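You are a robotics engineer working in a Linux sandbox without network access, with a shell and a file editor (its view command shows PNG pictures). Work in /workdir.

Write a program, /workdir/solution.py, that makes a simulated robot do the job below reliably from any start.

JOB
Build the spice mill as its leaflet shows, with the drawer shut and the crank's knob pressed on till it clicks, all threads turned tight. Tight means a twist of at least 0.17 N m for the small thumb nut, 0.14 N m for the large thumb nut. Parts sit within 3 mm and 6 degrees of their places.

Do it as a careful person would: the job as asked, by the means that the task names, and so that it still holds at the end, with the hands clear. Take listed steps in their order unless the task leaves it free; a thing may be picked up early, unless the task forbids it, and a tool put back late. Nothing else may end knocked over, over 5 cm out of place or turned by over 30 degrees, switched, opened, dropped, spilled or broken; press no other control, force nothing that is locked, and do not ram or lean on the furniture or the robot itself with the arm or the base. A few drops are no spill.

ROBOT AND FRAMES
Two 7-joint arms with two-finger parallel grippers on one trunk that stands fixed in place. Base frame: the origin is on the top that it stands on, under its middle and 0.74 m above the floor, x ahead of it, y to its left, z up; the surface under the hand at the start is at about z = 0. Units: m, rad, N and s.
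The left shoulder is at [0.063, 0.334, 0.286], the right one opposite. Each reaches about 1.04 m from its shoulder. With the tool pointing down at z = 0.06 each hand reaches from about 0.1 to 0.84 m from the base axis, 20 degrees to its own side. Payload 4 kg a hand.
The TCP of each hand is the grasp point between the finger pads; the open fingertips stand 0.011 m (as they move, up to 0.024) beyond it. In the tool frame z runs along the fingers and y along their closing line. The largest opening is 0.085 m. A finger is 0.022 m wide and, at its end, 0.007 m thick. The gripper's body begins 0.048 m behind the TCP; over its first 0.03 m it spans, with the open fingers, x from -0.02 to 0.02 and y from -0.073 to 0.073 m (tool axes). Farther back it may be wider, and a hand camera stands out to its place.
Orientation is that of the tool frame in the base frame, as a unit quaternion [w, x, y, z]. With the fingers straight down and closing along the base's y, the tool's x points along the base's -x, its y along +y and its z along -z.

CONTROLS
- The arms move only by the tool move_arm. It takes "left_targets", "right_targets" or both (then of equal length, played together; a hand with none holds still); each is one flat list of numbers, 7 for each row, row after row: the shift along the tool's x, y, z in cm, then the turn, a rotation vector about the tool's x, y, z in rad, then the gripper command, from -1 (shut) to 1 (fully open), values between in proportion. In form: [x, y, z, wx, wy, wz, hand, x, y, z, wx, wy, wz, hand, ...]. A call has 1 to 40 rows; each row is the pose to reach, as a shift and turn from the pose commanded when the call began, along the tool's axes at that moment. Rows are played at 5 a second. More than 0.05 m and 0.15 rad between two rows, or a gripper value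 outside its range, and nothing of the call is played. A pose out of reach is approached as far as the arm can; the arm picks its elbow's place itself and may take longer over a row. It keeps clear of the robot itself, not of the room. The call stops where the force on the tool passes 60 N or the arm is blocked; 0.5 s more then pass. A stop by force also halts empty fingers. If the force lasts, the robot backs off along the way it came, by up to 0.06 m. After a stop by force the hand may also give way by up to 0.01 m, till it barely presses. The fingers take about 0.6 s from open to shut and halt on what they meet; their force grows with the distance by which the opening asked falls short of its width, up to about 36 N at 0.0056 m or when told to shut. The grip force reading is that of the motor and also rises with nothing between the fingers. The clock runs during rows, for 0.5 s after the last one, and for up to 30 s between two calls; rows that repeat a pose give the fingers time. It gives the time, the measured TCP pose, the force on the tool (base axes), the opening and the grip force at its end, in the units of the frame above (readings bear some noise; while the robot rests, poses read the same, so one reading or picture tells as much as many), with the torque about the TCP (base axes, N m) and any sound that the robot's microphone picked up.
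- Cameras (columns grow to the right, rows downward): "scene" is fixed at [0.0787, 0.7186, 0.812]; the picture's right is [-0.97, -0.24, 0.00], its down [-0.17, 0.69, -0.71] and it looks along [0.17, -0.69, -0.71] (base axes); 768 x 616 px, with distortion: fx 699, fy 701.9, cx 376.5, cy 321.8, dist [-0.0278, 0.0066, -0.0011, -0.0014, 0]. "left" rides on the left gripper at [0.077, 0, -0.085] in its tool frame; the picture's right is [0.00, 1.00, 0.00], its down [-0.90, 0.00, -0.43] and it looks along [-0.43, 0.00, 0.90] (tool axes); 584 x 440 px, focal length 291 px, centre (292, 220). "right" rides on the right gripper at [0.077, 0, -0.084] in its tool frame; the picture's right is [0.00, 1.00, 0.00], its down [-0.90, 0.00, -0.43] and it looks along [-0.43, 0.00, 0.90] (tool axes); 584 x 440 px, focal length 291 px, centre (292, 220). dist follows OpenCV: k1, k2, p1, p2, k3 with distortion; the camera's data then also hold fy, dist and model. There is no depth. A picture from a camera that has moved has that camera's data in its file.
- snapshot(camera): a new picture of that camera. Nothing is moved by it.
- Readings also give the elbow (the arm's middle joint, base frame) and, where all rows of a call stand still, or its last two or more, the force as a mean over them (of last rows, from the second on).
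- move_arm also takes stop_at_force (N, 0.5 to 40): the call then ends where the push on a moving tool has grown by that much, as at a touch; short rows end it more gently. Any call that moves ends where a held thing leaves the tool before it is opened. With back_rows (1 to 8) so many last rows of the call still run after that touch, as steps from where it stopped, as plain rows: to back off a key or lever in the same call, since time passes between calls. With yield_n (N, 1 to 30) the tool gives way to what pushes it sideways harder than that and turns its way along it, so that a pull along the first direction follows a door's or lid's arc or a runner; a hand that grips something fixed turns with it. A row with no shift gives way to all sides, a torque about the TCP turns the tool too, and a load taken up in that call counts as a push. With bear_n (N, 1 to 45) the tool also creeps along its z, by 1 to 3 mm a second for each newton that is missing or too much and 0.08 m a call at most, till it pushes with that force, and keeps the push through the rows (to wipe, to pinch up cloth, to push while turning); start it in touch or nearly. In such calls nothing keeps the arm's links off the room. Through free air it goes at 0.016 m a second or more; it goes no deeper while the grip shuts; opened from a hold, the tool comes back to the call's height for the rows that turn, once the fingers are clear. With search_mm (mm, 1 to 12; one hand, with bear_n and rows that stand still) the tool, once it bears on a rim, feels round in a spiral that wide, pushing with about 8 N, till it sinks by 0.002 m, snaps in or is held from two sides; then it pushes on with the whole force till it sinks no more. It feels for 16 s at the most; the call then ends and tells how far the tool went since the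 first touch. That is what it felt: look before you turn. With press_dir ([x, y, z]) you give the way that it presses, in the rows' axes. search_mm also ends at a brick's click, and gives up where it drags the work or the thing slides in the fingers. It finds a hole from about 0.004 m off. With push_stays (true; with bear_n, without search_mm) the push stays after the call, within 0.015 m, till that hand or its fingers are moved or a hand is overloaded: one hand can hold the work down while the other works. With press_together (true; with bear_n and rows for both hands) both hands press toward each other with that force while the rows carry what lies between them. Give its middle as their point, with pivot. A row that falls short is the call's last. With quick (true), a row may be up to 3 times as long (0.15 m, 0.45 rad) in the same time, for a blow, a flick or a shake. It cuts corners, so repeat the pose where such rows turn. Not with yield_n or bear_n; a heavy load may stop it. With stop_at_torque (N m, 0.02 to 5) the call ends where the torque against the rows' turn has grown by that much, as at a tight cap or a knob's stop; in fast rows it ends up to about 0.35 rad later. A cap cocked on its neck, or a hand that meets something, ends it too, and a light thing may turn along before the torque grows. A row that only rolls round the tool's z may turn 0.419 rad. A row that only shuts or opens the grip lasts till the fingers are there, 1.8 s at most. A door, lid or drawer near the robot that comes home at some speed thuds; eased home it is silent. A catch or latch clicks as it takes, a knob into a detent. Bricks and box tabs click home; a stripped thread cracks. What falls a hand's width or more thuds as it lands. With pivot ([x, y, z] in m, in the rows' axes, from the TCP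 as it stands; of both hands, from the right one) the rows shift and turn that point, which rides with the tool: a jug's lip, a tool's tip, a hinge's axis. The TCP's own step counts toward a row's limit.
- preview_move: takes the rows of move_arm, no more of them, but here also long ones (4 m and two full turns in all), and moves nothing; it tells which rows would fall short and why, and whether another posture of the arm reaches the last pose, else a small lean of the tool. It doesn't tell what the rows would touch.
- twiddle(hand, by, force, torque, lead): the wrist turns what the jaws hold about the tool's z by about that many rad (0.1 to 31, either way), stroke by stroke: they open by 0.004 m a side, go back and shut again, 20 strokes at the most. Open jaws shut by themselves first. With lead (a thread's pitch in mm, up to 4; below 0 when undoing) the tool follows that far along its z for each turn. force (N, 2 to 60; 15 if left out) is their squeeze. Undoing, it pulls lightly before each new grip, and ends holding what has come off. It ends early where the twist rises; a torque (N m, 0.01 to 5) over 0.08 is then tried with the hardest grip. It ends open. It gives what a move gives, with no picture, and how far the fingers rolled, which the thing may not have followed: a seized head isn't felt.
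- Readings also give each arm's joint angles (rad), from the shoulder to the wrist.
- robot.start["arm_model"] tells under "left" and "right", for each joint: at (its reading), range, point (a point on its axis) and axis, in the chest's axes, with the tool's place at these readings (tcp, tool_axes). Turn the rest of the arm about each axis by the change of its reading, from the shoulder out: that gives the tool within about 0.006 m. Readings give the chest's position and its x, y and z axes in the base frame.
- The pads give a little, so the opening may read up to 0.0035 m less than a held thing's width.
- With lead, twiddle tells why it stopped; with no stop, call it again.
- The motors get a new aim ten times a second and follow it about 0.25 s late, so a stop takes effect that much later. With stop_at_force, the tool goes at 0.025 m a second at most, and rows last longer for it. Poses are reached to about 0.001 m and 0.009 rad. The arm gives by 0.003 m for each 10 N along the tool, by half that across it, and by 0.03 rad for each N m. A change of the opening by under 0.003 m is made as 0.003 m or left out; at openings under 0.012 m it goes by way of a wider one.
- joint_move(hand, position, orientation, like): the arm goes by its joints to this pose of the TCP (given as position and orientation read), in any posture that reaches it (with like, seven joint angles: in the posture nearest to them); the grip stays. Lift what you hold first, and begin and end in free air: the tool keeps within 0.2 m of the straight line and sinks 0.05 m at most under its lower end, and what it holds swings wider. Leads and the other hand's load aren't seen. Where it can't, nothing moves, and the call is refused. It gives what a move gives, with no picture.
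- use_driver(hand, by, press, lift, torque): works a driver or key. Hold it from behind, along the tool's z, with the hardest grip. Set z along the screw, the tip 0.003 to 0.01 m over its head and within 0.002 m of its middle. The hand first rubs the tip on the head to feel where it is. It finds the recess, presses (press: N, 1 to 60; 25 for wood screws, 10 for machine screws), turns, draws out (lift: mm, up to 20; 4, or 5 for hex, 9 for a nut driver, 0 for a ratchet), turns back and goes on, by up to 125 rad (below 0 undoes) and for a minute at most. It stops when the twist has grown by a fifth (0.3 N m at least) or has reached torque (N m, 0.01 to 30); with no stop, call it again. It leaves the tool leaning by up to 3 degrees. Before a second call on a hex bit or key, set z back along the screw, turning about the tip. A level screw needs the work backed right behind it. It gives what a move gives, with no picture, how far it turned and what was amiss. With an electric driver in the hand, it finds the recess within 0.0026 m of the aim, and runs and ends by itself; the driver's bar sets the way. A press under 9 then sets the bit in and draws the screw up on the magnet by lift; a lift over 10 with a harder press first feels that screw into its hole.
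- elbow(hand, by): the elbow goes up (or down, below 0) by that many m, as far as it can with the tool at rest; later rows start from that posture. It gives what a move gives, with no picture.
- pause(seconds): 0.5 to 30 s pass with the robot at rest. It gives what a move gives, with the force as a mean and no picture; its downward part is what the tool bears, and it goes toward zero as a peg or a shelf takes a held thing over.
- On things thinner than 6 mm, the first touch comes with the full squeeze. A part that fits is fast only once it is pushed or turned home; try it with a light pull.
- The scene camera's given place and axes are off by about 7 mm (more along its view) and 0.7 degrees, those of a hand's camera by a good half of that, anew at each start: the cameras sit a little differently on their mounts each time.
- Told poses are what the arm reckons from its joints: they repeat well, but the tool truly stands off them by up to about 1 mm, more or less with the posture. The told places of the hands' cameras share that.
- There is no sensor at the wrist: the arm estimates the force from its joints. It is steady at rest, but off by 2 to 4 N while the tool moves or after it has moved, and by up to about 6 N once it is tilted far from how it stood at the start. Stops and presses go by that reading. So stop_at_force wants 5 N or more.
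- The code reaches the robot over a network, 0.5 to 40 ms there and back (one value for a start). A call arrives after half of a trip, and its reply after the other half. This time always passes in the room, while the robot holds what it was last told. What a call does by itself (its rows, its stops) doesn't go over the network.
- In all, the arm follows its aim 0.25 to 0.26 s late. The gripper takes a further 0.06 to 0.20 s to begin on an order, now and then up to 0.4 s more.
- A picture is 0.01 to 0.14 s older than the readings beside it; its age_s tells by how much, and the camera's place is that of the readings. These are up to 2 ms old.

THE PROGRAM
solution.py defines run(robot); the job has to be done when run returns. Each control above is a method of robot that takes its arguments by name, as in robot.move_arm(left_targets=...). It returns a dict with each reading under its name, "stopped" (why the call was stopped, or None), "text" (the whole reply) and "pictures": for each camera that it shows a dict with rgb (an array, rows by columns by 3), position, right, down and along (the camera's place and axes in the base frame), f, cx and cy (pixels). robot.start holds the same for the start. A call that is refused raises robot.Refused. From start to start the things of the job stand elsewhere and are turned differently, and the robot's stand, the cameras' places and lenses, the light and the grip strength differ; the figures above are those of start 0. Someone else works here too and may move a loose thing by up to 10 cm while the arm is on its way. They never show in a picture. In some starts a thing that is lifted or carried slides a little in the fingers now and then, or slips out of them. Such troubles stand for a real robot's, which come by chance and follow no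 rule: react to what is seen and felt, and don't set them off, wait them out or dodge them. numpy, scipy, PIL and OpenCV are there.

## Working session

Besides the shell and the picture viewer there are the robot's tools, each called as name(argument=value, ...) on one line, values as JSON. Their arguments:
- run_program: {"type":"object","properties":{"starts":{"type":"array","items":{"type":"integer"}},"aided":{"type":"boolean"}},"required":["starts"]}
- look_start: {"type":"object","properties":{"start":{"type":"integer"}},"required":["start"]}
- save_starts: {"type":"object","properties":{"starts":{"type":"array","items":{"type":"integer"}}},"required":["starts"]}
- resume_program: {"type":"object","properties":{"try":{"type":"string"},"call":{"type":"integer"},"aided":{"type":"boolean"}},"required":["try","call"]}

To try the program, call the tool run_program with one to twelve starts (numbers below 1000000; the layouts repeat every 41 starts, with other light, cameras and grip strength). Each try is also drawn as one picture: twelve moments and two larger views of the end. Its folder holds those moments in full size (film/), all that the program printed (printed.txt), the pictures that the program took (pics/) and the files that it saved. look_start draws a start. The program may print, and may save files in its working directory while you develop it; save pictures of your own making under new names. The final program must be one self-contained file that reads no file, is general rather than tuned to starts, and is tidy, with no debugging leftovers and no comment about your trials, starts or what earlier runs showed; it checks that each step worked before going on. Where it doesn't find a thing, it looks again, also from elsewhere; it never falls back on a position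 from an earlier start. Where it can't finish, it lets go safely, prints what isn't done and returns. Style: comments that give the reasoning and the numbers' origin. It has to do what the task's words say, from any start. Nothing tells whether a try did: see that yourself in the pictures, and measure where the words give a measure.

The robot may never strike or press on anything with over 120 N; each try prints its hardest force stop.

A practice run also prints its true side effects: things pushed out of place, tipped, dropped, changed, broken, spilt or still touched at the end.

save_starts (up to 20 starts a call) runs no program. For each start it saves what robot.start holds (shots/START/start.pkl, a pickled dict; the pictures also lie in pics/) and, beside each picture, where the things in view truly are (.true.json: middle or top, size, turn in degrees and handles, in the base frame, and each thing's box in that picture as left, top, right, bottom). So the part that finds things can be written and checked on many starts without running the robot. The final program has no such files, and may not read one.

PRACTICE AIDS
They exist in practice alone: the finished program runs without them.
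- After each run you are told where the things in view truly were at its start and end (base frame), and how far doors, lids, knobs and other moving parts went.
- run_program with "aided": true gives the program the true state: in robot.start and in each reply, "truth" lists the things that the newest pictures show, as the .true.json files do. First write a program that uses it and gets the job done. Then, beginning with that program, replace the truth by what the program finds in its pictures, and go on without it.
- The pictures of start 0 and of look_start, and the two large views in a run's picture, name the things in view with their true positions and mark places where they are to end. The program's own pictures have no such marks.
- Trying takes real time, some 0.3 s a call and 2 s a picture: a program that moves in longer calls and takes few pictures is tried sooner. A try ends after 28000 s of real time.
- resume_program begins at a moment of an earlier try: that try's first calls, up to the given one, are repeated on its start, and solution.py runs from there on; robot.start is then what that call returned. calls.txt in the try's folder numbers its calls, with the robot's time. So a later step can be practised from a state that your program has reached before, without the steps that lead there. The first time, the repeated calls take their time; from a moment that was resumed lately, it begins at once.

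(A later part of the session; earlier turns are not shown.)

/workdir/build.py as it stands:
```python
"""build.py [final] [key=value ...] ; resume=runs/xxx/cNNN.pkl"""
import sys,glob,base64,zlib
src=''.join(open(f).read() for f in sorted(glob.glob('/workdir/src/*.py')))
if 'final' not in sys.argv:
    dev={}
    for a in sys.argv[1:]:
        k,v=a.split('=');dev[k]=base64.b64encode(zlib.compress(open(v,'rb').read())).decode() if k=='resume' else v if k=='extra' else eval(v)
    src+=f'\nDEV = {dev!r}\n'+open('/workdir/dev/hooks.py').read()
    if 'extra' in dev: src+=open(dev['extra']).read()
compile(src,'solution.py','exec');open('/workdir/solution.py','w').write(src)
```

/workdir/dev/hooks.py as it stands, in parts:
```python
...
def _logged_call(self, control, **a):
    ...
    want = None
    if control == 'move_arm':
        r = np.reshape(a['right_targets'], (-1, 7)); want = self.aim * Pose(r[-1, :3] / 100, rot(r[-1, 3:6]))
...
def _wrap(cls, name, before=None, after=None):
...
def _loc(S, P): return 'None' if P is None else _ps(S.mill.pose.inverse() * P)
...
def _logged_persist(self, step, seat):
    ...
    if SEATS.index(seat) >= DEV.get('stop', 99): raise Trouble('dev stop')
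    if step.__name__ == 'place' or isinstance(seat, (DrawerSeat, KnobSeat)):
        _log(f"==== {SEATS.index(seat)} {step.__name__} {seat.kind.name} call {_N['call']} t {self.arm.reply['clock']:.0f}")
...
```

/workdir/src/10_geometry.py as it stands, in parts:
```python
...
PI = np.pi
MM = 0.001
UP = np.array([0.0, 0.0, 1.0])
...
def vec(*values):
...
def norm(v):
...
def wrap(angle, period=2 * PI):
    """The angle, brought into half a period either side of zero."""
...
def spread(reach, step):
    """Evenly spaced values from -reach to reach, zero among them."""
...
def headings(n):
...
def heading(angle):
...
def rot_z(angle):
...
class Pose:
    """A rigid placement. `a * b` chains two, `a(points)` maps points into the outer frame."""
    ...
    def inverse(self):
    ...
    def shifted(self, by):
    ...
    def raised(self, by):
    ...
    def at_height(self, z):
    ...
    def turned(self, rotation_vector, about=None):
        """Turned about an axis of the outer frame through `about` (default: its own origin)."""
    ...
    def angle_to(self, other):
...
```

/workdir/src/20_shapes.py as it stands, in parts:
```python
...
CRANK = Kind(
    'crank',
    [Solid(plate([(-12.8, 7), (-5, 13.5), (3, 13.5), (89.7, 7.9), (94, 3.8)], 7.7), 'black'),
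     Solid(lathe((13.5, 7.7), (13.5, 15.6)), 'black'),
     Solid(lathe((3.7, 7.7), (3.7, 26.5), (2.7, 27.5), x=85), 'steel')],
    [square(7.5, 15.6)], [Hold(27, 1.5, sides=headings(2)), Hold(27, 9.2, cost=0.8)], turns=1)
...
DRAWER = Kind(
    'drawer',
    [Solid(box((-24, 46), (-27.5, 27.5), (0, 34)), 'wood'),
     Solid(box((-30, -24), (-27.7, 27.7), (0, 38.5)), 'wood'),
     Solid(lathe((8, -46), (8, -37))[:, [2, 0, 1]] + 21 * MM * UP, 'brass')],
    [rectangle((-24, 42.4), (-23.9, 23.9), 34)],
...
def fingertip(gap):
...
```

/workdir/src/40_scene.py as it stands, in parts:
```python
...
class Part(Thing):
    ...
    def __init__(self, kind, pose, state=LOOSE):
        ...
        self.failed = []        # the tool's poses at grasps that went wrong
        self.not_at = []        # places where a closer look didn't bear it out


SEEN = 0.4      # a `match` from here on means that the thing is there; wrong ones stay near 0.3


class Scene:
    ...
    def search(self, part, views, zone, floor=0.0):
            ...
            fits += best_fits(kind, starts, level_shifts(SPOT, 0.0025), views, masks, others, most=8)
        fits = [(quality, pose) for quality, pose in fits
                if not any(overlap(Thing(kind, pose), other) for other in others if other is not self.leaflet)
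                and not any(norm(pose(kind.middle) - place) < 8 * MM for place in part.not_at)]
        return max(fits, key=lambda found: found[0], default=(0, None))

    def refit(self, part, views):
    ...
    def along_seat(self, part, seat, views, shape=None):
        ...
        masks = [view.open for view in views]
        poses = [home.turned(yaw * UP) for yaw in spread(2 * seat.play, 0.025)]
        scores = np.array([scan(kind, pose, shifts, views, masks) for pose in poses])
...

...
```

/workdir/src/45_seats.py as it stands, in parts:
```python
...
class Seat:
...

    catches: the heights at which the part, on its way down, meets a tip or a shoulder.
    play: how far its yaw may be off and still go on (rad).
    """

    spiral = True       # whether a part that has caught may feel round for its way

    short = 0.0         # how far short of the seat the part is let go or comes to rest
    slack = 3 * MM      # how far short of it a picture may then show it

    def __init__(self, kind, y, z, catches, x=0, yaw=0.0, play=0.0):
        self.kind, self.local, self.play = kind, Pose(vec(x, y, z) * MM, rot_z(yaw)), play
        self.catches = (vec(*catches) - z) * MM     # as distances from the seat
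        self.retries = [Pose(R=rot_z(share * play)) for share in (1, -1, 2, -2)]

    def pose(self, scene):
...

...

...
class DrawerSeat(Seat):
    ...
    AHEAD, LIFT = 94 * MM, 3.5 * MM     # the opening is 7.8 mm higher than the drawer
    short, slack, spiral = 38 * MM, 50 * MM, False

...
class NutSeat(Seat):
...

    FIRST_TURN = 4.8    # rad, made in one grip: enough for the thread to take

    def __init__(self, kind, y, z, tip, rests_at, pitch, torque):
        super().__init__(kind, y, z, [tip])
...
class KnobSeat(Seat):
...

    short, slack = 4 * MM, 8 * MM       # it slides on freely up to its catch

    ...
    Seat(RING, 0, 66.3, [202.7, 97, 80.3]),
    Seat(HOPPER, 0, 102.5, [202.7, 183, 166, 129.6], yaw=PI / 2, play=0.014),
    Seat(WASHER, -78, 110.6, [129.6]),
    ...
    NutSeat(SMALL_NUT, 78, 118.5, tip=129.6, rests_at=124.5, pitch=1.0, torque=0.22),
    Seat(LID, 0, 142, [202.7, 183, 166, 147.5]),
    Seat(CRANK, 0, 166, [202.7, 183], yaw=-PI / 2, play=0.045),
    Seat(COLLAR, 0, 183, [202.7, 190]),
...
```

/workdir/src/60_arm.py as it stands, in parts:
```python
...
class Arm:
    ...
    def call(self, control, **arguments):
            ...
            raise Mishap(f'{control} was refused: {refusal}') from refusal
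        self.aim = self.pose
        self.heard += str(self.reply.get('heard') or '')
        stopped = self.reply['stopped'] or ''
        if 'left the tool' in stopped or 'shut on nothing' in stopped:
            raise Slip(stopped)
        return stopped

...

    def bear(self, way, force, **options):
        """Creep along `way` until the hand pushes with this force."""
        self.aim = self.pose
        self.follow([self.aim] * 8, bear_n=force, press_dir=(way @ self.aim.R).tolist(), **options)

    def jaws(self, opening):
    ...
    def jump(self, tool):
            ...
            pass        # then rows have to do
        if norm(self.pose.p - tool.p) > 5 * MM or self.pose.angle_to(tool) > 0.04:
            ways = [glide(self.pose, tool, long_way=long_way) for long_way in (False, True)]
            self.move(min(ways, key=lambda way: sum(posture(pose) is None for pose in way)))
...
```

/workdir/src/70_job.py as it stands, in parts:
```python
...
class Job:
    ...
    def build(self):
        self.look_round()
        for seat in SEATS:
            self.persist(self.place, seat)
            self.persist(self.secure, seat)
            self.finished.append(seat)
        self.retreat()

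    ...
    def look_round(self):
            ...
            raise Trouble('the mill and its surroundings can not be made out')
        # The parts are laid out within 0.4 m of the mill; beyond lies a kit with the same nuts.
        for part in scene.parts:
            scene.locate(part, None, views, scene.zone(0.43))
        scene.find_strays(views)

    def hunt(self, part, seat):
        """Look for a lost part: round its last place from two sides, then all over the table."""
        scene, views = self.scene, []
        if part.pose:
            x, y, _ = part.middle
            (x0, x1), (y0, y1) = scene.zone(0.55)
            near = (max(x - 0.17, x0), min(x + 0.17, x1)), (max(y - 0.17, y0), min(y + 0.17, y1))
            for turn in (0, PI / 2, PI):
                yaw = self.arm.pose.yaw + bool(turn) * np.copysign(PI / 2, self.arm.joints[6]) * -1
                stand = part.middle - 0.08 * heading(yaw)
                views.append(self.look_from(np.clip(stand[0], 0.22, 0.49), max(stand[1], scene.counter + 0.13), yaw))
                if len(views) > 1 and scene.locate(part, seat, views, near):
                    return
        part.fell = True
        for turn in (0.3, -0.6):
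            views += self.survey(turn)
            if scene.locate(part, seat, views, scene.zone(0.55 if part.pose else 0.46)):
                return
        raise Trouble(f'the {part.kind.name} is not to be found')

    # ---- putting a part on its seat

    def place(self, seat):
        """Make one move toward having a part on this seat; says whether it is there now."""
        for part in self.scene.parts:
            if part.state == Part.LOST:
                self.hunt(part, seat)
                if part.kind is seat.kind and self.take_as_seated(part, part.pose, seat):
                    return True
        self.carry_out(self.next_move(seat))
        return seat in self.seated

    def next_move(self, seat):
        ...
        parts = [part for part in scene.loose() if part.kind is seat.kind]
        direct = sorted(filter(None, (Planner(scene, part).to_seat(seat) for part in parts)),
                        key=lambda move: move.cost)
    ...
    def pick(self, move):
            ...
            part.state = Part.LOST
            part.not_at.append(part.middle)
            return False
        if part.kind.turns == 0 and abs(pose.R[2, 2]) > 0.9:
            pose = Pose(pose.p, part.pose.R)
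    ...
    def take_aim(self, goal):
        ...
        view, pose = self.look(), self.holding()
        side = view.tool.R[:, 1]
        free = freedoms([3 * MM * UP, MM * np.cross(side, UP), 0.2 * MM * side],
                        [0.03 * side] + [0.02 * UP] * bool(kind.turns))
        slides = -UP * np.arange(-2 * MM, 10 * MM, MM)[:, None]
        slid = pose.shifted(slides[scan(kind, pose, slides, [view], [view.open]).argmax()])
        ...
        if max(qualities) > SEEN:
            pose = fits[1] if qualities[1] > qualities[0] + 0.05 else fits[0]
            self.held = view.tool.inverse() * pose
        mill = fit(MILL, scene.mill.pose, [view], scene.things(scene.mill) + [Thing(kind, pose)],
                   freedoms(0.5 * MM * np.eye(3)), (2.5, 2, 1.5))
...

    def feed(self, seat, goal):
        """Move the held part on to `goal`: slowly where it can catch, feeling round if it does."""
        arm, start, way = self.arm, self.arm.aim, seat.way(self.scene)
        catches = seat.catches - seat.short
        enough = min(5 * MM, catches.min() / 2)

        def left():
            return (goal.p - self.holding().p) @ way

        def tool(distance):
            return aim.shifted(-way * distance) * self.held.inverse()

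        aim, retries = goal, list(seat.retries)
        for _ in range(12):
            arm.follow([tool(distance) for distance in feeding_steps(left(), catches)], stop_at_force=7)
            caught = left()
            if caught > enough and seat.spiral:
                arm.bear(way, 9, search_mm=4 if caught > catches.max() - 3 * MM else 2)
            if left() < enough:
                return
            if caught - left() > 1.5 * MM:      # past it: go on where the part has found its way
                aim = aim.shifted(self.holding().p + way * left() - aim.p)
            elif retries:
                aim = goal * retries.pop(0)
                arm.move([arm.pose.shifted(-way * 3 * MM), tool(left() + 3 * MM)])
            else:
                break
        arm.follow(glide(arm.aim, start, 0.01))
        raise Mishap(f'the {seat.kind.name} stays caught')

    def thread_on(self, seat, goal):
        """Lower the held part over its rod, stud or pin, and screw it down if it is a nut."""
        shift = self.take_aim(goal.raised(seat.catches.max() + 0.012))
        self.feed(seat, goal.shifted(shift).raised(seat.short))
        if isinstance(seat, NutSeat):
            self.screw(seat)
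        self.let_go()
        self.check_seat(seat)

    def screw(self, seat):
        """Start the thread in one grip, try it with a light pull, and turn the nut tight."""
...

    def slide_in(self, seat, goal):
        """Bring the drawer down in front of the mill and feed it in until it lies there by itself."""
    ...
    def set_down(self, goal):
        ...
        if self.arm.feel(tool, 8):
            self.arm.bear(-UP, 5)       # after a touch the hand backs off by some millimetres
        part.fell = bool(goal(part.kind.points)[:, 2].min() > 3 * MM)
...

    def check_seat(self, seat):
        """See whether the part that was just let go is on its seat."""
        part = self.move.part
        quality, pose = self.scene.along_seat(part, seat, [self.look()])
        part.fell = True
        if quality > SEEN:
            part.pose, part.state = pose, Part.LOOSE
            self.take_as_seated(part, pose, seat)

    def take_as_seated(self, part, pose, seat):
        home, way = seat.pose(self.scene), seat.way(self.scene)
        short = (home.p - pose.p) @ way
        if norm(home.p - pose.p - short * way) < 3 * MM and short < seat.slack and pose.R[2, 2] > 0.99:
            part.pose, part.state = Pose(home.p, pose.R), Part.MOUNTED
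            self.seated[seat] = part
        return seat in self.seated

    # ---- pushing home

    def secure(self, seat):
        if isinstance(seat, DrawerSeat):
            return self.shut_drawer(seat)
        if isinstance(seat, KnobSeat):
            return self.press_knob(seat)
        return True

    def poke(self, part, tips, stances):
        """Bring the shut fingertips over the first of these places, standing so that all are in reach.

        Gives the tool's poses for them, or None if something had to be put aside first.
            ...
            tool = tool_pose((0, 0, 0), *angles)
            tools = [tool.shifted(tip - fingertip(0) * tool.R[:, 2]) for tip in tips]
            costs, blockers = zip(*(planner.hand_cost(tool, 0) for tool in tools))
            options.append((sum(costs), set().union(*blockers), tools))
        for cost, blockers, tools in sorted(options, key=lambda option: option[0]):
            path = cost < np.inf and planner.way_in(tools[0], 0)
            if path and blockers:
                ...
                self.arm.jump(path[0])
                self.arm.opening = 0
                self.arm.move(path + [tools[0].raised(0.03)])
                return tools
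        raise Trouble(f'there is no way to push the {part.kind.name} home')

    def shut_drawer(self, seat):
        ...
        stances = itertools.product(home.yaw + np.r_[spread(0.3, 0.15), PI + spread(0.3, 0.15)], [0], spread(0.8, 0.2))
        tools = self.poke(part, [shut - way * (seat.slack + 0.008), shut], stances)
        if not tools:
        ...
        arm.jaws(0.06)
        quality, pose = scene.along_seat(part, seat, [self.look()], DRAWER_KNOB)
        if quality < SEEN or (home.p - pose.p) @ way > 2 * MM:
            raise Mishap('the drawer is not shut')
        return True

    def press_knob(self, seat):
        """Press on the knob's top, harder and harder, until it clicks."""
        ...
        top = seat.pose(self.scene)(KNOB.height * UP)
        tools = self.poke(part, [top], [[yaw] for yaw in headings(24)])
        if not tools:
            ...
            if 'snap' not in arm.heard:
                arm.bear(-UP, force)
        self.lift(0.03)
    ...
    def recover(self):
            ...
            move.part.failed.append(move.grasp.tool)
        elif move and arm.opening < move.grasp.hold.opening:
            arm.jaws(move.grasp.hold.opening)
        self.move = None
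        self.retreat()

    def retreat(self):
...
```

resume_program(try="runs/019_start7", call=106)

```text
start 7: the program crashed; ended at 354 s after 26 calls; force stops 0; side effects: mill runner is still touched; picture: runs/021_start7/film.png
truly, at the start (base frame, m): mill drawer middle [0.207, -0.055, 0.019], turned 27.0 degrees; lower burr middle [0.28, -0.412, 0.007], turned 33.0 degrees; copper bush middle [0.39, -0.478, 0.005], turned 113.0 degrees; upper burr middle [0.621, -0.579, 0.051], turned 160.0 degrees; green burr ring middle [0.126, -0.555, 0.018], turned -47.0 degrees; hopper middle [0.463, -0.055, 0.023], turned -113.0 degrees; pillar middle [0.499, -0.505, 0.018], turned -79.0 degrees; red fibre washer middle [0.526, -0.247, 0.004], turned -78.0 degrees; pillar middle [0.088, -0.409, 0.018], turned 102.0 degrees; red fibre washer middle [0.09, -0.198, 0.004], turned 145.0 degrees; hopper lid middle [0.274, -0.208, 0.011], turned -110.0 degrees; crank middle [0.182, -0.384, 0.014], turned -110.0 degrees; steel collar middle [0.259, -0.314, 0.004], turned 82.0 degrees; small thumb nut middle [0.492, -0.3, 0.007], turned -179.0 degrees; small thumb nut middle [0.182, -0.234, 0.007], turned 15.0 degrees; large thumb nut middle [0.4, -0.594, 0.007], turned 88.0 degrees
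truly, at the end (base frame, m): mill drawer middle [0.385, -0.307, 0.031], turned -90.0 degrees; lower burr middle [0.395, -0.307, 0.073], turned 30.0 degrees; upper burr middle [0.395, -0.307, 0.132], turned 180.0 degrees; hopper middle [0.463, -0.055, 0.023], turned -113.0 degrees; pillar middle [0.499, -0.505, 0.018], turned -79.0 degrees; red fibre washer middle [0.526, -0.247, 0.004], turned -78.0 degrees; red fibre washer middle [0.09, -0.198, 0.004], turned 145.0 degrees; hopper lid middle [0.274, -0.208, 0.011], turned -110.0 degrees; crank middle [0.182, -0.384, 0.014], turned -110.0 degrees; steel collar middle [0.259, -0.314, 0.004], turned 82.0 degrees; small thumb nut middle [0.492, -0.3, 0.007], turned -179.0 degrees; small thumb nut middle [0.182, -0.234, 0.007], turned 15.0 degrees; large thumb nut middle [0.4, -0.594, 0.007], turned 88.0 degrees; crank knob middle [0.34, -0.516, 0.013], turned 165.0 degrees; spice mill leaflet middle [0.656, -0.279, 0.133], turned -90.0 degrees
Traceback (most recent call last):
  File "solution.py", line 2041, in run
    down(base)
    ~~~~^^^^^^
  File "solution.py", line 2026, in down
    arm.move([t.raised(.012)]); arm.aim = arm.pose
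    ~~~~~~~~^^^^^^^^^^^^^^^^^^
  File "solution.py", line 1429, in move
    raise Mishap('the hand fell short')
<run_path>.Mishap: the hand fell short
```

```bash
cd /workdir && cut -c1-200 runs/021_start7/log.txt | sed 's/ q\[[^]]*\]//; s/ move_arm//'; tail -5 runs/021_start7/printed.txt | cut -c1-300
```

```text
  1 t298.9  [394.5, -307.8, 203.8] yaw 1.565 lean -0.001 n2 err [-0.5, 0.0, -0.5] 0.003 F[-1.0, -0.6, -4.8] g14.0  
  2 t301.4 {'stop_at_force': 7} [395.2, -307.7, 197.5] yaw 1.565 lean -0.001 n13 err [0.2, 0.1, 6.2] 0.003 F[-1.1, -0.9, -2.3] g14.0  TOUCH stopped in 
DOWN 1.57 [0.2, 0.1, 5.2]
  3 t302.5  [395.0, -307.7, 204.0] yaw 1.724 lean 0.000 n3 err [0.0, 0.1, -0.3] 0.006 F[-0.8, 0.2, -5.6] g14.0  
  4 t305.2 {'stop_at_force': 7} [395.0, -307.8, 197.3] yaw 1.714 lean 0.000 n13 err [0.0, 0.0, 6.0] 0.004 F[-0.7, 0.0, -3.1] g14.0  TOUCH stopped in ro
DOWN 1.72 [0.0, 0.0, 5.0]
  5 t306.3  [394.7, -307.8, 204.3] yaw 1.865 lean -0.002 n3 err [-0.3, 0.0, 0.0] 0.004 F[0.0, -0.1, -4.7] g14.0  
  6 t309.0 {'stop_at_force': 7} [395.4, -308.2, 197.4] yaw 1.875 lean -0.002 n13 err [0.4, -0.4, 6.1] 0.007 F[-0.6, -0.2, -2.2] g14.0  TOUCH stopped in
DOWN 1.87 [0.4, -0.4, 5.1]
  7 t310.1  [395.3, -307.7, 203.9] yaw 2.069 lean 0.007 n3 err [0.3, 0.1, -0.4] 0.007 F[-0.5, -1.0, -5.2] g14.0  
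  8 t312.8 {'stop_at_force': 7} [394.9, -308.1, 197.3] yaw 2.068 lean -0.004 n13 err [-0.1, -0.3, 6.0] 0.004 F[-0.3, -1.2, -2.0] g14.0  TOUCH stopped i
DOWN 2.07 [-0.1, -0.3, 5.0]
  9 t314.1  [394.9, -307.8, 204.6] yaw 2.365 lean 0.001 n4 err [-0.1, 0.0, 0.3] 0.004 F[-1.2, -1.4, -3.5] g14.0  
  10 t316.7 {'stop_at_force': 7} [395.0, -307.8, 197.1] yaw 2.365 lean 0.002 n13 err [0.0, 0.0, 5.8] 0.004 F[-1.9, -0.5, -1.4] g14.0  TOUCH stopped in 
DOWN 2.37 [0.0, 0.0, 4.8]
  11 t319.2  [395.0, -307.5, 204.5] yaw 1.273 lean 0.003 n10 err [0.0, 0.3, 0.2] 0.006 F[-0.7, -1.9, -4.2] g14.0  
  12 t321.9 {'stop_at_force': 7} [394.6, -307.8, 197.4] yaw 1.264 lean -0.003 n13 err [-0.4, 0.0, 6.1] 0.005 F[-0.2, -1.9, -2.8] g14.0  TOUCH stopped i
DOWN 1.27 [-0.4, 0.0, 5.1]
  13 t323.4  [394.9, -307.7, 204.0] yaw 0.769 lean 0.004 n5 err [-0.1, 0.1, -0.3] 0.004 F[-2.2, -2.9, -4.7] g14.0  
  14 t326.1 {'stop_at_force': 7} [394.7, -307.5, 197.5] yaw 0.773 lean 0.003 n13 err [-0.3, 0.3, 6.2] 0.007 F[-1.2, -1.3, -3.6] g14.0  TOUCH stopped in 
DOWN 0.77 [-0.3, 0.3, 5.2]
  15 t328.2  [394.5, -307.4, 203.6] yaw -0.002 lean -0.004 n7 err [-0.5, 0.4, -0.7] 0.004 F[-2.9, 0.0, -6.4] g14.0  
  16 t330.4 {'stop_at_force': 7} [394.6, -307.7, 199.1] yaw -0.002 lean 0.000 n13 err [-0.4, 0.1, 7.8] 0.002 F[-1.9, 1.5, -3.7] g14.0  TOUCH stopped in 
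DOWN -0.0 [-0.4, 0.1, 6.8]
  17 t333.8  [395.1, -308.3, 203.5] yaw 1.568 lean -0.000 n14 err [0.1, -0.5, -0.8] 0.000 F[-3.3, 1.0, -5.3] g14.0  
  18 t336.5 {'stop_at_force': 7} [395.3, -308.5, 197.7] yaw 1.565 lean -0.001 n13 err [0.3, -0.7, 6.4] 0.003 F[-1.0, -1.0, -3.0] g14.0  TOUCH stopped in
DOWN 1.57 [0.3, -0.7, 5.4]
  19 t340.5 {'bear_n': 7} [395.3, -308.0, 197.4] yaw 1.564 lean -0.000 n17 err [0.0, 0.5, -0.3] 0.003 F[-4.8, -0.8, 5.3] g14.0   || right joints allow a
twisted [0.3, -0.2, 5.1]
  20 t341.4  [395.4, -308.4, 200.5] yaw 1.571 lean 0.000 n2 err [0.4, -0.6, -3.8] 0.004 F[-4.5, -1.3, -4.7] g14.0  
  21 t344.0 {'stop_at_force': 7} [395.1, -308.0, 197.3] yaw 1.572 lean 0.003 n13 err [0.1, -0.2, 6.0] 0.005 F[-1.7, -0.2, -2.3] g14.0  TOUCH stopped in 
DOWN 1.57 [0.1, -0.2, 5.0]
  22 t346.1 {'bear_n': 7, 'press_dir': [-0.0, -0.0, 1.0]} [395.2, -307.9, 197.3] yaw 1.571 lean 0.003 n8 err [0.1, 0.1, 0.0] 0.001 F[-4.4, -1.7, 2.4] g14.0 q[0.3, 0.2, 0.3, 2.0, -0.1, 0.9, -1
BEAR 7 [0.2, -0.1, 5.0]
  23 t348.3 {'bear_n': 14, 'press_dir': [-0.0, 0.0, 1.0]} [395.2, -307.9, 197.3] yaw 1.571 lean 0.003 n8 err [0.0, 0.0, 0.0] 0.000 F[-6.3, -2.0, 9.5] g14.0 q[0.3, 0.2, 0.3, 2.0, -0.1, 0.9, -1
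BEAR 14 [0.2, -0.1, 5.0]
  24 t350.4 {'bear_n': 22, 'press_dir': [-0.0, 0.0, 1.0]} [395.2, -307.9, 197.3] yaw 1.571 lean 0.001 n8 err [0.0, 0.0, 0.0] 0.002 F[-8.8, -2.1, 18.9] g14.0 q[0.3, 0.2, 0.3, 2.0, -0.1, 0.9, -
BEAR 22 [0.2, -0.1, 5.0]
  25 t352.6 {'bear_n': 32, 'press_dir': [-0.0, 0.0, 1.0]} [395.6, -307.7, 190.8] yaw 1.571 lean -0.001 n8 err [0.4, 0.2, -6.5] 0.003 F[-9.9, -2.6, 28.5] g14.0 q[0.3, 0.2, 0.3, 2.0, -0.1, 0.9,
BEAR 32 [0.6, 0.1, -1.5]
  26 t353.5  [395.4, -307.6, 190.9] yaw 1.562 lean 0.007 n2 err [0.4, 0.2, -13.4] 0.010 F[-0.5, -0.3, -2.6] g14.0  
    arm.move([t.raised(.012)]); arm.aim = arm.pose
    ~~~~~~~~^^^^^^^^^^^^^^^^^^
  File "solution.py", line 1429, in move
    raise Mishap('the hand fell short')
<run_path>.Mishap: the hand fell short
```

```bash
cd /workdir
for r in 018_start5 018_start7 019_start5 019_start7; do echo $r; grep -h 'MOVE\|take_aim' runs/$r/log.txt | awk '/MOVE/{m=$2" "$3; l=$NF; y=$(NF-2)} /take_aim/{print m, "yaw",y,"lean",l,$0}' | cut -c1-170 | head -16; done
```

```text
018_start5
drawer seat yaw -0.000 lean -0.250 take_aim shift [-0.2, -0.3, -1.0] slid [-0.2, -0.1, -1.6] turn [-0.001, 0.004, -0.001] 
018_start7
drawer seat yaw 1.569 lean -0.650 take_aim shift [0.2, -0.1, -1.0] slid [-0.1, 1.3, -1.8] turn [-0.003, 0.004, -0.0] 
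019_start5
drawer seat yaw -0.002 lean -0.250 take_aim shift [-0.1, -0.0, -0.9] slid [1.5, 0.1, -1.9] turn [0.001, -0.009, 0.007] 
lower burr yaw 2.912 lean -0.650 take_aim shift [-0.4, -0.1, -0.7] slid [-0.4, 0.0, -0.7] turn [-0.002, -0.002, 0.003] 
copper bush yaw -0.788 lean 0.450 take_aim shift [-0.3, -0.0, 0.2] slid [0.2, -0.3, -2.4] turn [-0.035, -0.026, 0.006] 
upper burr yaw 3.140 lean 0.000 take_aim shift [-0.0, 0.1, -0.9] slid [-1.0, -0.4, -1.1] turn [-0.003, 0.006, 0.01] 
pillar seat yaw -2.392 lean 0.000 take_aim shift [0.1, -0.1, -0.7] slid [-0.6, -0.8, -1.7] turn [-0.006, -0.002, -0.005] 
pillar seat yaw -2.133 lean -0.250 take_aim shift [-0.5, -0.8, -1.2] slid [-0.8, -1.2, -1.7] turn [0.002, 0.003, -0.003] 
burr ring yaw -0.997 lean 0.650 take_aim shift [-0.2, 0.3, -0.2] slid [0.8, -1.4, -1.5] turn [-0.034, -0.02, 0.005] 
hopper seat yaw 2.880 lean 0.650 take_aim shift [0.0, 0.0, 0.0] slid [-0.5, -0.0, -0.7] turn [0.001, 0.008, -0.001] 
washer seat yaw -1.586 lean 0.250 take_aim shift [0.1, -0.2, -0.6] slid [-0.0, -1.0, -2.5] turn [-0.006, 0.002, 0.001] 
washer seat yaw -1.598 lean -0.250 take_aim shift [-0.2, 0.0, -0.9] slid [0.0, -0.7, -1.6] turn [0.003, -0.003, -0.001] 
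small thumb yaw -0.549 lean 0.000 take_aim shift [0.2, -0.0, -0.5] slid [-0.1, 0.0, -0.7] turn [0.005, 0.017, 0.007] 
019_start7
drawer seat yaw 1.568 lean -0.650 take_aim shift [0.3, 0.0, -0.8] slid [-0.1, 2.3, -1.0] turn [0.004, 0.004, 0.002] 
lower burr yaw 1.292 lean -0.650 take_aim shift [0.6, -0.0, -0.8] slid [-0.4, -0.3, -1.2] turn [-0.014, 0.004, -0.002] 
copper bush yaw -2.131 lean 0.450 take_aim shift [0.7, 0.0, -0.6] slid [-0.7, -0.9, -2.8] turn [-0.027, 0.023, 0.003] 
upper burr yaw 1.568 lean 0.000 take_aim shift [0.2, -0.2, -0.1] slid [-0.1, -0.2, -1.3] turn [-0.006, 0.0, -0.005] 
pillar seat yaw 0.769 lean 0.000 take_aim shift [0.1, -0.1, -1.2] slid [0.9, 0.6, -2.7] turn [-0.011, 0.005, -0.005] 
pillar seat yaw 3.099 lean -0.650 take_aim shift [-0.2, -0.1, -0.8] slid [-2.6, -0.1, -0.9] turn [-0.001, 0.015, -0.003] 
burr ring yaw 3.060 lean -0.650 take_aim shift [-0.4, -0.3, -0.8] slid [-1.0, 0.2, -0.9] turn [0.003, 0.001, 0.001] 
hopper seat yaw -1.689 lean -0.650 take_aim shift [-0.3, 0.1, -0.2] slid [-0.1, -1.9, -1.8] turn [-0.01, 0.002, 0.014] 
washer seat yaw -1.028 lean 0.000 take_aim shift [0.0, -0.1, -0.5] slid [1.3, -2.3, -3.5] turn [-0.003, 0.003, 0.0] 
washer seat yaw -1.628 lean -0.450 take_aim shift [-0.1, -0.6, -0.9] slid [-0.0, -1.0, -0.5] turn [-0.003, 0.001, -0.003] 
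small thumb yaw -1.355 lean 0.000 take_aim shift [0.1, -0.3, -0.7] slid [0.2, -1.3, -2.9] turn [0.011, 0.005, -0.006] 
```

```bash
cd /workdir && for r in 019_start5 019_start7; do echo $r; grep -h 'MOVE\|take_aim' runs/$r/log.txt | awk '/MOVE/{m=$2" "$3; l=$NF; y=$(NF-2)} /take_aim/{print m, "yaw",y,"lean",l,$0}' | cut -c1-170 | tail -n +12; done; ./LL 019_start7 '==== 10 place' 'PIC_NONE' 220 | head -50
```

```text
019_start5
019_start7
==== 10 place small thumb nut call 209 t 496
MOVE small thumb nut seat cost 1.15 hold 23.4 from [491.4,-300.9,27.7] yaw 2.618 lean 0.000 to [394.6,-385.2,146.2] yaw -1.355 lean 0.000
  210 t502.0 joint_move  [450.0,-300.6,290.0] yaw 2.616 lean -0.004 F[-1.4,0.5,-1.2] g33.6  
  211 t504.4  [491.9,-301.3,87.3] yaw 2.616 lean 0.008 n9 err [0.5,-0.4,-0.4] 0.008 F[0.1,0.4,-0.2] g36.4  
  212 PIC
refit small thumb nut q 0.77 moved [1.3,-0.6,0.0] 0.018 
  213 t505.4  [492.8,-301.2,88.1] yaw 2.626 lean -0.004 n2 err [0.0,0.3,0.4] 0.009 F[0.4,-0.1,-1.2] g36.4  
  214 t509.0 S10 [493.1,-301.7,28.4] yaw 2.626 lean -0.004 n15 err [0.3,-0.2,0.7] 0.009 F[-0.8,-0.7,-1.8] g36.4  
  215 t510.1  [493.0,-301.7,28.4] yaw 2.626 lean -0.004 n1 err [0.2,-0.2,0.7] 0.009 F[-0.8,-0.7,-1.7] g23.2  
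  216 t511.1  [492.4,-301.3,48.3] yaw 2.626 lean -0.004 n2 err [-0.4,0.2,0.6] 0.009 F[0.5,-1.3,-1.6] g23.2  
  217 t517.0  [394.7,-385.0,289.8] yaw -1.360 lean -0.001 n27 err [0.1,0.2,-0.2] 0.005 F[0.7,-1.0,-2.1] g23.2  
  218 t518.4  [394.7,-384.5,169.9] yaw -1.347 lean -0.003 n4 err [0.2,0.4,-0.1] 0.002 F[0.6,-0.2,0.5] g23.2  
  219 PIC
take_aim shift [0.1,-0.3,-0.7] slid [0.2,-1.3,-2.9] turn [0.011,0.005,-0.006] 
  220 t521.7 S7 [394.6,-384.2,153.2] yaw -1.350 lean -0.011 n13 err [0.2,-0.3,-0.2] 0.003 F[-1.3,-2.3,1.2] g23.2  
  221 t525.8 {'bear_n': 4} [395.4,-385.7,152.6] yaw 2.528 lean 0.020 n12 err [0.8,-1.5,-0.6] 0.010 F[-0.5,-6.8,2.4] g23.2   || right joints allow a turn about the tool's z of: [4.014,-4.887]
  222 t530.0 {'bear_n': 4} [394.2,-385.1,152.3] yaw 0.132 lean -0.005 n12 err [-1.2,0.6,-0.3] 0.009 F[-3.2,-5.7,1.7] g23.2   || right joints allow a turn about the tool's z of: [1.571,-6.283]
  223 t531.7 S5 [394.2,-385.1,152.3] yaw 0.128 lean -0.003 n8 err [0.0,-0.0,-4.0] 0.005 F[-2.7,-3.5,-0.9] g23.2  TOUCH 6 (
   (twiddle skipped)
let_go None
  224 t532.8  [395.0,-383.9,152.1] yaw 0.136 lean -0.010 n1 err [0.8,1.2,-0.2] 0.010 F[-1.4,-1.7,-0.8] g35.2  
  225 t533.8  [394.8,-384.8,172.6] yaw 0.136 lean -0.010 n2 err [0.6,0.3,0.3] 0.010 F[0.0,-2.1,-1.3] g35.2  
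  226 t534.7  [393.8,-385.2,202.5] yaw 0.128 lean -0.003 n2 err [-0.4,-0.1,0.2] 0.005 F[0.2,0.2,-1.7] g35.2  
  227 PIC
along_seat small thumb nut q 0.71 off [0.1,-0.3,3.1] yaw -0.000 
  228 t536.6  [394.0,-384.1,289.5] yaw 0.128 lean 0.000 n6 err [0.2,1.1,-0.5] 0.004 F[0.3,-0.2,-2.4] g35.2  
MOVE small thumb nut seat cost 0.25 hold 23.4 from [394.7,-385.4,149.3] yaw -1.047 lean 0.000 to [394.6,-385.2,146.2] yaw -1.047 lean 0.000
  229 t551.9 joint_move  [394.8,-385.4,290.2] yaw -1.052 lean 0.003 F[-0.3,-1.7,-1.6] g35.2  
  230 t553.9  [394.7,-385.5,209.0] yaw -1.044 lean -0.005 n7 err [0.0,-0.1,-0.3] 0.006 F[-0.7,-0.7,-1.5] g35.2  
  231 PIC
refit small thumb nut q 0.64 moved [0.1,-0.2,0.0] 0.04 
  232 t554.9  [394.8,-385.7,209.2] yaw -1.043 lean 0.004 n2 err [0.0,-0.1,-0.1] 0.009 F[-0.8,0.0,-0.4] g35.2  
  233 t558.5 S10 [395.1,-385.7,149.2] yaw -1.043 lean 0.004 n15 err [0.3,-0.1,-0.1] 0.009 F[0.6,-0.7,1.4] g35.2  
  234 t559.5  [394.9,-385.7,149.1] yaw -1.043 lean 0.004 n1 err [0.1,-0.1,-0.2] 0.009 F[0.4,-0.9,1.5] g23.2  
  235 t560.6  [394.7,-385.6,169.5] yaw -1.043 lean 0.004 n2 err [-0.1,0.0,0.2] 0.009 F[-1.2,-0.3,-1.7] g0.0  stopped in row 2 (right hand): the held thing left the tool; the commanded pose is now the measured one
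MISHAP Slip: stopped in row 2 (right hand): the held thing left the tool; the commanded pose is now the measured one
  236 t561.8  [394.7,-385.6,169.4] yaw -1.043 lean 0.004 n1 err [0.0,0.0,-0.1] 0.000 F[-1.2,-0.3,-1.6] g36.0  
  237 t563.7  [394.4,-385.1,289.6] yaw -1.044 lean -0.001 n7 err [-0.3,0.5,-0.4] 0.003 F[-2.0,-1.3,-1.3] g36.0  
HUNT small thumb nut [394.8,-385.4,142.0] yaw -0.002 up [0.0,0.0,1.0]
  238 t565.1  [394.4,-385.1,289.4] yaw -1.044 lean -0.001 n1 err [-0.3,0.5,-0.6] 0.003 F[-2.0,-1.4,-1.2] g85.2  
  239 t566.5 joint_move  [354.3,-315.8,300.0] yaw -1.044 lean -0.002 F[-0.3,-1.4,0.3] g85.2  
  240 PIC
  241 t567.3  [354.6,-316.1,299.8] yaw -1.044 lean 0.001 n1 err [0.3,-0.3,-0.2] 0.003 F[-0.2,-1.5,0.3] g85.2  
  242 t572.3 joint_move  [463.9,-345.4,299.8] yaw -2.613 lean -0.007 F[0.3,-0.1,-1.6] g85.2  
  243 PIC
search small thumb nut floor 0.000 q 0.29 [440.5,-465.7,11.7] yaw 2.094 up [-0.5,0.866,0.0] 
search small thumb nut floor 0.066 q 0.14 [368.4,-400.0,77.7] yaw -2.374 up [-0.72,-0.694,0.0] 
search small thumb nut floor 0.111 q 0.00 None 
along_seat small thumb nut q 0.60 off [0.0,0.0,3.5] yaw 0.000 
MOVE small thumb nut seat cost 0.19 hold 23.4 from [394.6,-385.2,149.7] yaw -1.047 lean 0.000 to [394.6,-385.2,146.2] yaw -1.046 lean 0.000
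```

```bash
cd /workdir && cp -r src dev/src_c5 && cat > /tmp/e.py <<'E'
from sub import sub
sub('60_arm.py',
('''        self.aim = self.pose
        poses = [row for a, b in zip([self.aim] + poses, poses) for row in glide(a, b)]
        self.follow(poses + poses[-1:])
        if norm(self.pose.p - poses[-1].p) > 5 * MM or self.pose.angle_to(poses[-1]) > 0.04:
            raise Mishap('the hand fell short')
''','''        for way in (poses, poses[-1:]):
            self.aim = self.pose
            rows = [row for a, b in zip([self.aim] + way, way) for row in glide(a, b)]
            self.follow(rows + rows[-1:])
            if self.is_at(poses[-1]):
                return
        raise Mishap('the hand fell short')

    def is_at(self, tool):
        return norm(self.pose.p - tool.p) < 3.5 * MM and self.pose.angle_to(tool) < 0.03
'''),
('''    def bear(self, way, force, **options):
        """Creep along `way` until the hand pushes with this force."""
        self.aim = self.pose
        self.follow([self.aim] * 8, bear_n=force, press_dir=(way @ self.aim.R).tolist(), **options)
''','''    def bear_down(self, force, poses=None, **options):
        """Creep down until the hand pushes with this force, while it stands or goes through poses."""
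        self.aim = self.pose
        down = (-UP @ self.aim.R).tolist()
        self.follow(poses or [self.aim] * 8, bear_n=force, press_dir=down, **options)

    def stir(self, twist):
        """Bear down lightly and wobble twice round, to slide a part off a ledge on its rod."""
        here = self.pose
        rounds = [here.turned(0.012 * np.cross(heading(a), UP) + twist * np.sin(a / 2) * UP)
                  .shifted(MM * heading(a)) for a in np.arange(1, 17) * PI / 4]
        self.bear_down(7, rounds + [here])
'''),
('''        if norm(self.pose.p - tool.p) > 5 * MM or self.pose.angle_to(tool) > 0.04:
            ways''','''        if not self.is_at(tool):
            ways'''))
sub('45_seats.py',
('''    play: how far its yaw may be off and still go on (rad).
    """

    spiral = True       # whether a part that has caught may feel round for its way

    short = 0.0         # how far short of the seat the part is let go or comes to rest
    slack = 3 * MM      # how far short of it a picture may then show it

    def __init__(self, kind, y, z, catches, x=0, yaw=0.0, play=0.0):
        self.kind, self.local, self.play = kind, Pose(vec(x, y, z) * MM, rot_z(yaw)), play
        self.catches = (vec(*catches) - z) * MM     # as distances from the seat
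        self.retries = [Pose(R=rot_z(share * play)) for share in (1, -1, 2, -2)]
''','''    play: how far its yaw may be off and still go on (rad). doubt: how far it may be off.
    """

    short = 0.0         # how far short of the seat the part is let go or comes to rest
    slack = 1.5 * MM    # how far short of it a picture may then show it
    snug = 10 * MM      # a part that stops this near to it is a tight fit, and gets a firm push

    def __init__(self, kind, y, z, catches, x=0, yaw=0.0, play=0.0, doubt=0.0):
        self.kind, self.local, self.play = kind, Pose(vec(x, y, z) * MM, rot_z(yaw)), play
        self.catches = (vec(*catches) - z) * MM     # as distances from the seat
        # The offsets with which a part that stays caught is offered again.
        yaws = sorted(spread(doubt, play), key=abs)[1:] if play else [0]
        self.retries = [Pose(R=rot_z(yaw)) for yaw in yaws]
'''),
('short, slack, spiral = 38 * MM, 50 * MM, False','short, slack, snug = 38 * MM, 50 * MM, 0'),
('''    FIRST_TURN = 4.8    # rad, made in one grip: enough for the thread to take
''','''    FIRST_TURN = 4.8    # rad, made in one grip: enough for the thread to take
    slack, snug = 10 * MM, 0
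'''),
('short, slack = 4 * MM, 8 * MM       # it slides','short, slack, snug = 4 * MM, 8 * MM, 0      # it slides'),
('yaw=PI / 2, play=0.014)','yaw=PI / 2, play=0.014, doubt=0.028)'),
('[202.7, 183, 166, 147.5]','[202.7, 183, 166]'),
('yaw=-PI / 2, play=0.045)','yaw=-PI / 2, play=0.07, doubt=PI / 4)'))
sub('40_scene.py',
("""        self.not_at = []        # places where a closer look didn't bear it out
""","""        self.not_at = []        # places where a closer look didn't bear it out
        self.missed = False     # it was looked for everywhere, in vain
"""),
('spread(2 * seat.play, 0.025)','spread(min(2 * seat.play, 0.1), 0.025)'),
('''        fits = [(quality, pose) for quality, pose in fits
                if not any(overlap(Thing(kind, pose), other) for other in others if other is not self.leaflet)
                and not any(norm(pose(kind.middle) - place) < 8 * MM for place in part.not_at)]
        return max(fits, key=lambda found: found[0], default=(0, None))
''','''        return max((found for found in fits if self.could_be(part, found[1])),
                   key=lambda found: found[0], default=(0, None))

    def could_be(self, part, pose):
        """Whether this place is free of other things, those of the other kit included."""
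        there = Thing(part.kind, pose)
        kit = [stray for stray in self.strays if stray[:, 1].max() > self.zone(LAID_OUT)[1][1]]
        return not (any(overlap(there, other) for other in self.things(part, self.leaflet))
                    or any(norm(there.middle - place) < 8 * MM for place in part.not_at)
                    or any(norm((there.middle - stray)[:, :2]).min() < 5 * MM for stray in kit))
'''),
('''stay near 0.3
''','''stay near 0.3
LAID_OUT = 0.43     # how far to the mill's left its parts lie; beyond is a kit with the same nuts
'''))
s=open('src/70_job.py').read()
def between(a,b): return s[s.index(a):s.index(b)]
sub('70_job.py',
('''        # The parts are laid out within 0.4 m of the mill; beyond lies a kit with the same nuts.
''',''),('scene.zone(0.43)','scene.zone(LAID_OUT)'),
(between('    def hunt(','    # ---- putting'),'''    def hunt(self, part, seat):
        """Look for a lost part: round its last place from three sides, then all over the table."""
        scene, views = self.scene, []
        zone = scene.zone(LAID_OUT + 0.12)      # it may have been moved by 10 cm
        if part.pose:
            near = [np.clip((at - 0.17, at + 0.17), *ends) for at, ends in zip(part.middle, zone)]
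            turn = -np.copysign(PI / 2, self.arm.joints[6])     # away from the wrist's nearer end
            for yaw in self.arm.pose.yaw + turn * np.arange(3):
                x, y, _ = part.middle - 0.08 * heading(yaw)
                x, y = np.clip(x, 0.22, 0.49), max(y, scene.counter + 0.13)
                views.append(self.look_from(x, y, yaw))
                if len(views) > 1 and scene.locate(part, seat, views, near):
                    return True
        part.fell = True
        for turn in (0.3, -0.6):
            views += self.survey(turn)
            if scene.locate(part, seat, views, zone):
                return True
            part.not_at = []    # it may just have been hidden from the closer look
        return False

'''),
(between('        for part in self.scene.parts:\n            if part.state == Part.LOST','        self.carry_out(self.next_move'),
'''        for part in self.scene.parts:
            # One that isn't needed yet may still turn up, once the table is emptier.
            if part.state == Part.LOST and (part.kind is seat.kind or not part.missed):
                part.missed = not self.hunt(part, seat)
                if part.kind is seat.kind and not part.missed and self.take_as_seated(part, seat):
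                    return True
'''),
('''        direct = sorted(''','''        if not parts:
            raise Trouble(f'the {seat.kind.name} is not to be found')
        direct = sorted('''),
('''            part.not_at.append(part.middle)
''','''            part.not_at.append(part.middle)
            part.failed.append(grasp.tool)
'''),
(between('        side = view.tool.R[:, 1]','        slides = -UP'),
'''        # A part that looks a hair smaller than its model seems farther off. So the fit may move
        # it along the line of sight, but only the rest of its shift is believed.
        side, sight = view.tool.R[:, 1], pose(kind.middle) - view.eye.p
        ways = np.array([3 * MM * UP, MM * np.cross(side, UP), 0.2 * MM * side, 0.05 * sight])
        free = freedoms(ways, [0.03 * side] + [0.02 * UP] * bool(kind.turns))
'''),
('''            pose = fits[1] if qualities[1] > qualities[0] + 0.05 else fits[0]
            self.held = view.tool.inverse() * pose
''','''            found = fits[1] if qualities[1] > qualities[0] + 0.05 else fits[0]
            shares = (found(kind.middle) - pose(kind.middle)) @ np.linalg.pinv(ways)
            pose = found.shifted(-shares[3] * ways[3])
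            self.held = view.tool.inverse() * pose
'''),
(between('    def feed(','    def slide_in('),
'''    def feed(self, seat, goal):
        """Move the held part on to `goal`: slowly where it can catch, feeling round if it does.

        Says whether something stopped it in the last stretch.
        """
        arm, start, way = self.arm, self.arm.aim, seat.way(self.scene)
        catches = seat.catches - seat.short
        enough = max(seat.snug, min(5 * MM, catches.min() / 2))

        def left():
            return (goal.p - self.holding().p) @ way

        def tool(distance):
            return aim.shifted(-way * distance) * self.held.inverse()

        aim, retries, stuck_at = goal, list(seat.retries), np.inf
        for _ in range(len(retries) + 2 * len(catches)):
            touched = arm.follow([tool(d) for d in feeding_steps(left(), catches)], stop_at_force=7)
            caught = left()
            if caught < enough:
                return touched
            if way[2] < 0 and caught < stuck_at - 3 * MM:   # a new catch: feel round on it
                arm.bear_down(9, search_mm=4 if caught > catches.max() - 3 * MM else 2)
                if caught - left() < 1.5 * MM:
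                    arm.stir(2 * seat.play)
            if caught - left() > 1.5 * MM:      # past it: go on where the part has found its way
                aim = aim.shifted(self.holding().p + way * left() - aim.p)
            elif retries:
                aim, stuck_at = goal * retries.pop(0), caught
                arm.move([arm.pose.shifted(-way * 4 * MM), tool(left() + 4 * MM)])
            else:
                break
        arm.follow(glide(arm.aim, start, 0.01))
        raise Mishap(f'the {seat.kind.name} stays caught')

    def thread_on(self, seat, goal):
        """Lower the held part over its rod, stud or pin, and let it go there."""
        arm = self.arm
        goal = goal.shifted(self.take_aim(goal.raised(seat.catches.max() + 0.012)))
        if self.feed(seat, goal.raised(seat.short)) and seat.snug:
            if self.holding().p[2] - goal.p[2] > 6.5 * MM:
                arm.stir(0)
            for force in (45, 3):   # the most that a fit takes; then ease off, or the hand would lunge
                arm.bear_down(force)
        if seat.kind is CRANK:      # it went on as the square stood, and now turns that
            pose = self.holding()
            arm.move([arm.pose.turned(wrap(goal.yaw - pose.yaw) * UP, pose.p)])
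        if isinstance(seat, NutSeat):
            self.start_thread(seat)
        self.let_go()
        self.check_seat(seat)

    def start_thread(self, seat):
        """Give the nut its first turn in one grip, and try it with a light pull."""
        arm = self.arm
        for _ in range(2):
            arm.bear_down(4, [arm.pose * Pose(R=rot_z(seat.FIRST_TURN / 24 * i)) for i in range(1, 13)])
        if not arm.follow(glide(arm.aim, arm.aim.raised(6 * MM), 0.5 * MM), stop_at_force=8):
            arm.move(glide(arm.aim, self.move.tool.at_height(arm.aim.p[2] + 0.01), long_way=True))
            raise Mishap('the thread did not take')

'''),
('self.arm.bear(-UP, 5)       # after','self.arm.bear_down(5)       # after'),
('arm.bear(-UP, force)','arm.bear_down(force)'),
(between('    def check_seat(','    # ---- pushing home'),
'''    def check_seat(self, seat):
        """See whether the part that was just let go is on its seat."""
        part = self.move.part
        quality, pose = self.scene.along_seat(part, seat, [self.look()])
        part.fell = True
        if quality > SEEN:
            part.pose, part.state = pose, Part.LOOSE
            self.take_as_seated(part, seat)

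    def take_as_seated(self, part, seat):
        """Count the part as mounted if the place where it was seen is this seat; says if it is."""
        home, way, pose = seat.pose(self.scene), seat.way(self.scene), part.pose
        short = (home.p - pose.p) @ way
        aside = norm(home.p - pose.p - short * way)
        if aside < 3 * MM and short < seat.slack and pose.R[2, 2] > 0.99:
            part.pose, part.state = Pose(home.p, pose.R), Part.MOUNTED
            self.seated[seat] = part
        return seat in self.seated

'''),
('''        if isinstance(seat, KnobSeat):
            return self.press_knob(seat)
''','''        if isinstance(seat, NutSeat):
            return self.tighten(seat)
        if isinstance(seat, KnobSeat):
            return self.press_knob(seat)
'''),
('''    def poke(self, part, tips, stances):
        """Bring the shut fingertips over the first of these places, standing so that all are in reach.
''','''    def reach_for(self, part, tips, stances, gap=0):
        """Bring the fingertips over the first of these places, standing so that all are in reach.
'''),
('fingertip(0) * tool.R','fingertip(gap) * tool.R'),('planner.hand_cost(tool, 0)','planner.hand_cost(tool, gap)'),
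('planner.way_in(tools[0], 0)','planner.way_in(tools[0], gap)'),
('''                self.arm.opening = 0
                self.arm.move(path + [tools[0].raised(0.03)])''','''                self.arm.opening = gap
                self.arm.move(path + [tools[0].raised(0.045)])'''),
("f'there is no way to push the {part.kind.name} home'","f'there is no way to reach the {part.kind.name}'"),
('tools = self.poke(part, [shut','tools = self.reach_for(part, [shut'),('tools = self.poke(part, [top]','tools = self.reach_for(part, [top]'),
('''    def press_knob(''','''    def standing_off(self, seat):
        """How far a picture from here shows the part on this seat to be short of it."""
        scene, part = self.scene, self.seated[seat]
        shape = DRAWER_KNOB if part.kind is DRAWER else part.kind
        quality, pose = scene.along_seat(part, seat, [self.look()], shape)
        if quality < SEEN:
            raise Mishap(f'the {part.kind.name} is not to be seen on its seat')
        return (seat.pose(scene).p - pose.p) @ seat.way(scene)

    def tighten(self, seat):
        """Turn a nut down until the wrist feels the twist that is asked for."""
        arm, hold = self.arm, seat.kind.holds[0]
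        tools = self.reach_for(self.seated[seat], [seat.pose(self.scene)(hold.floor * UP)],
                               [[yaw] for yaw in headings(24)], hold.opening)
        if not tools:
            return False
        # Pictures show a nut 1 to 2 mm too low.
        if arm.feel(tools[0].raised(np.clip(self.standing_off(seat) + 1.5 * MM, 0, seat.short)), 10):
            raise Mishap('the fingers met something on their way down')
        for _ in range(5):      # a call lasts a minute and makes some 14 of the 40 rad
            stopped = arm.call('twiddle', hand='right', by=25, force=15, torque=seat.torque,
                               lead=seat.pitch)
            if 'torque asked for' in stopped or arm.pose.p[2] < tools[0].p[2] - 2 * MM:
                break
        self.lift(0.02)
        arm.move([tools[0].raised(0.045)])
        if 'torque asked for' not in stopped or self.standing_off(seat) > 1.5 * MM:
            raise Mishap(f'the {seat.kind.name} is not tight')
        return True

    def press_knob('''),
('''        quality, pose = scene.along_seat(part, seat, [self.look()], DRAWER_KNOB)
        if quality < SEEN or (home.p - pose.p) @ way > 2 * MM:
''','''        if self.standing_off(seat) > 2 * MM:
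'''),
('''        elif move and arm.opening < move.grasp.hold.opening:
            arm.jaws(move.grasp.hold.opening)
''','''        elif move and arm.opening < move.grasp.hold.opening:
            arm.jaws(move.grasp.hold.opening)
        elif arm.gap < arm.opening - 3 * MM:    # a control that broke off has left the jaws shut
            arm.jaws(arm.opening)
'''))
E
python /tmp/e.py 2>&1 || (cp /tmp/e.py ./e.py && python e.py); cat sub.py; grep -n 'bear(' src/*.py; python build.py
```

```text
def sub(f,*pairs):
    f='/workdir/src/'+f;s=open(f).read()
    for a,b in pairs:
        assert s.count(a)==1,(f,s.count(a),a)
        s=s.replace(a,b,1)
    open(f,'w').write(s)
```

```bash
cd /workdir && grep -c 'def tighten' src/70_job.py && cat > e.py <<'E'
from sub import sub
sub('70_job.py',
('''        for seat in SEATS:
            self.persist(self.place, seat)
''','''        for seat in SEATS:
            if isinstance(seat, KnobSeat):
                self.persist(self.sight_crank, seat)
            self.persist(self.place, seat)
'''),
('''    def press_knob(''','''    def sight_crank(self, seat):
        """See where the crank's pin is now: the large nut may have dragged the crank round."""
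        scene = self.scene
        crank = next(part for part in scene.parts if part.kind is CRANK)
        x, y, _ = scene.mill.pose((0, -0.05, 0))
        views = [self.look_from(x - 0.05 * np.cos(yaw), y, yaw, z=0.29) for yaw in (0, PI)]
        poses = [crank.pose.turned(yaw * UP) for yaw in spread(PI, 0.02)]
        pose = max(poses, key=lambda pose: scan(CRANK, pose, np.zeros((1, 3)), views, [v.open for v in views]))
        swing = np.r_[np.cross(UP, pose(CRANK.middle) - pose.p), UP]       # about the rod
        pose = fit(CRANK, pose, views, scene.things(crank), 0.05 * swing[None], (3, 2, 1.5))
        if match(CRANK, pose, views, scene.things(crank))[0] < SEEN:
            raise Mishap('the crank is not to be seen')
        crank.pose = Pose(crank.pose.p, pose.R)
        return True

    def press_knob('''))
E
python e.py && cat >> dev/hooks.py <<'E'
_wrap(Job, 'sight_crank', after=lambda j, r, seat: f'sight_crank {_loc(j.scene, next(p for p in j.scene.parts if p.kind is CRANK).pose)}')
_wrap(Arm, 'stir', before=lambda a, t: 'STIR')
E
sed -i "s/if step.__name__ == 'place' or isinstance(seat, (DrawerSeat, KnobSeat)):/if step.__name__ == 'place' or isinstance(seat, (DrawerSeat, KnobSeat, NutSeat)):/" dev/hooks.py && python build.py
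```

```text
1
```

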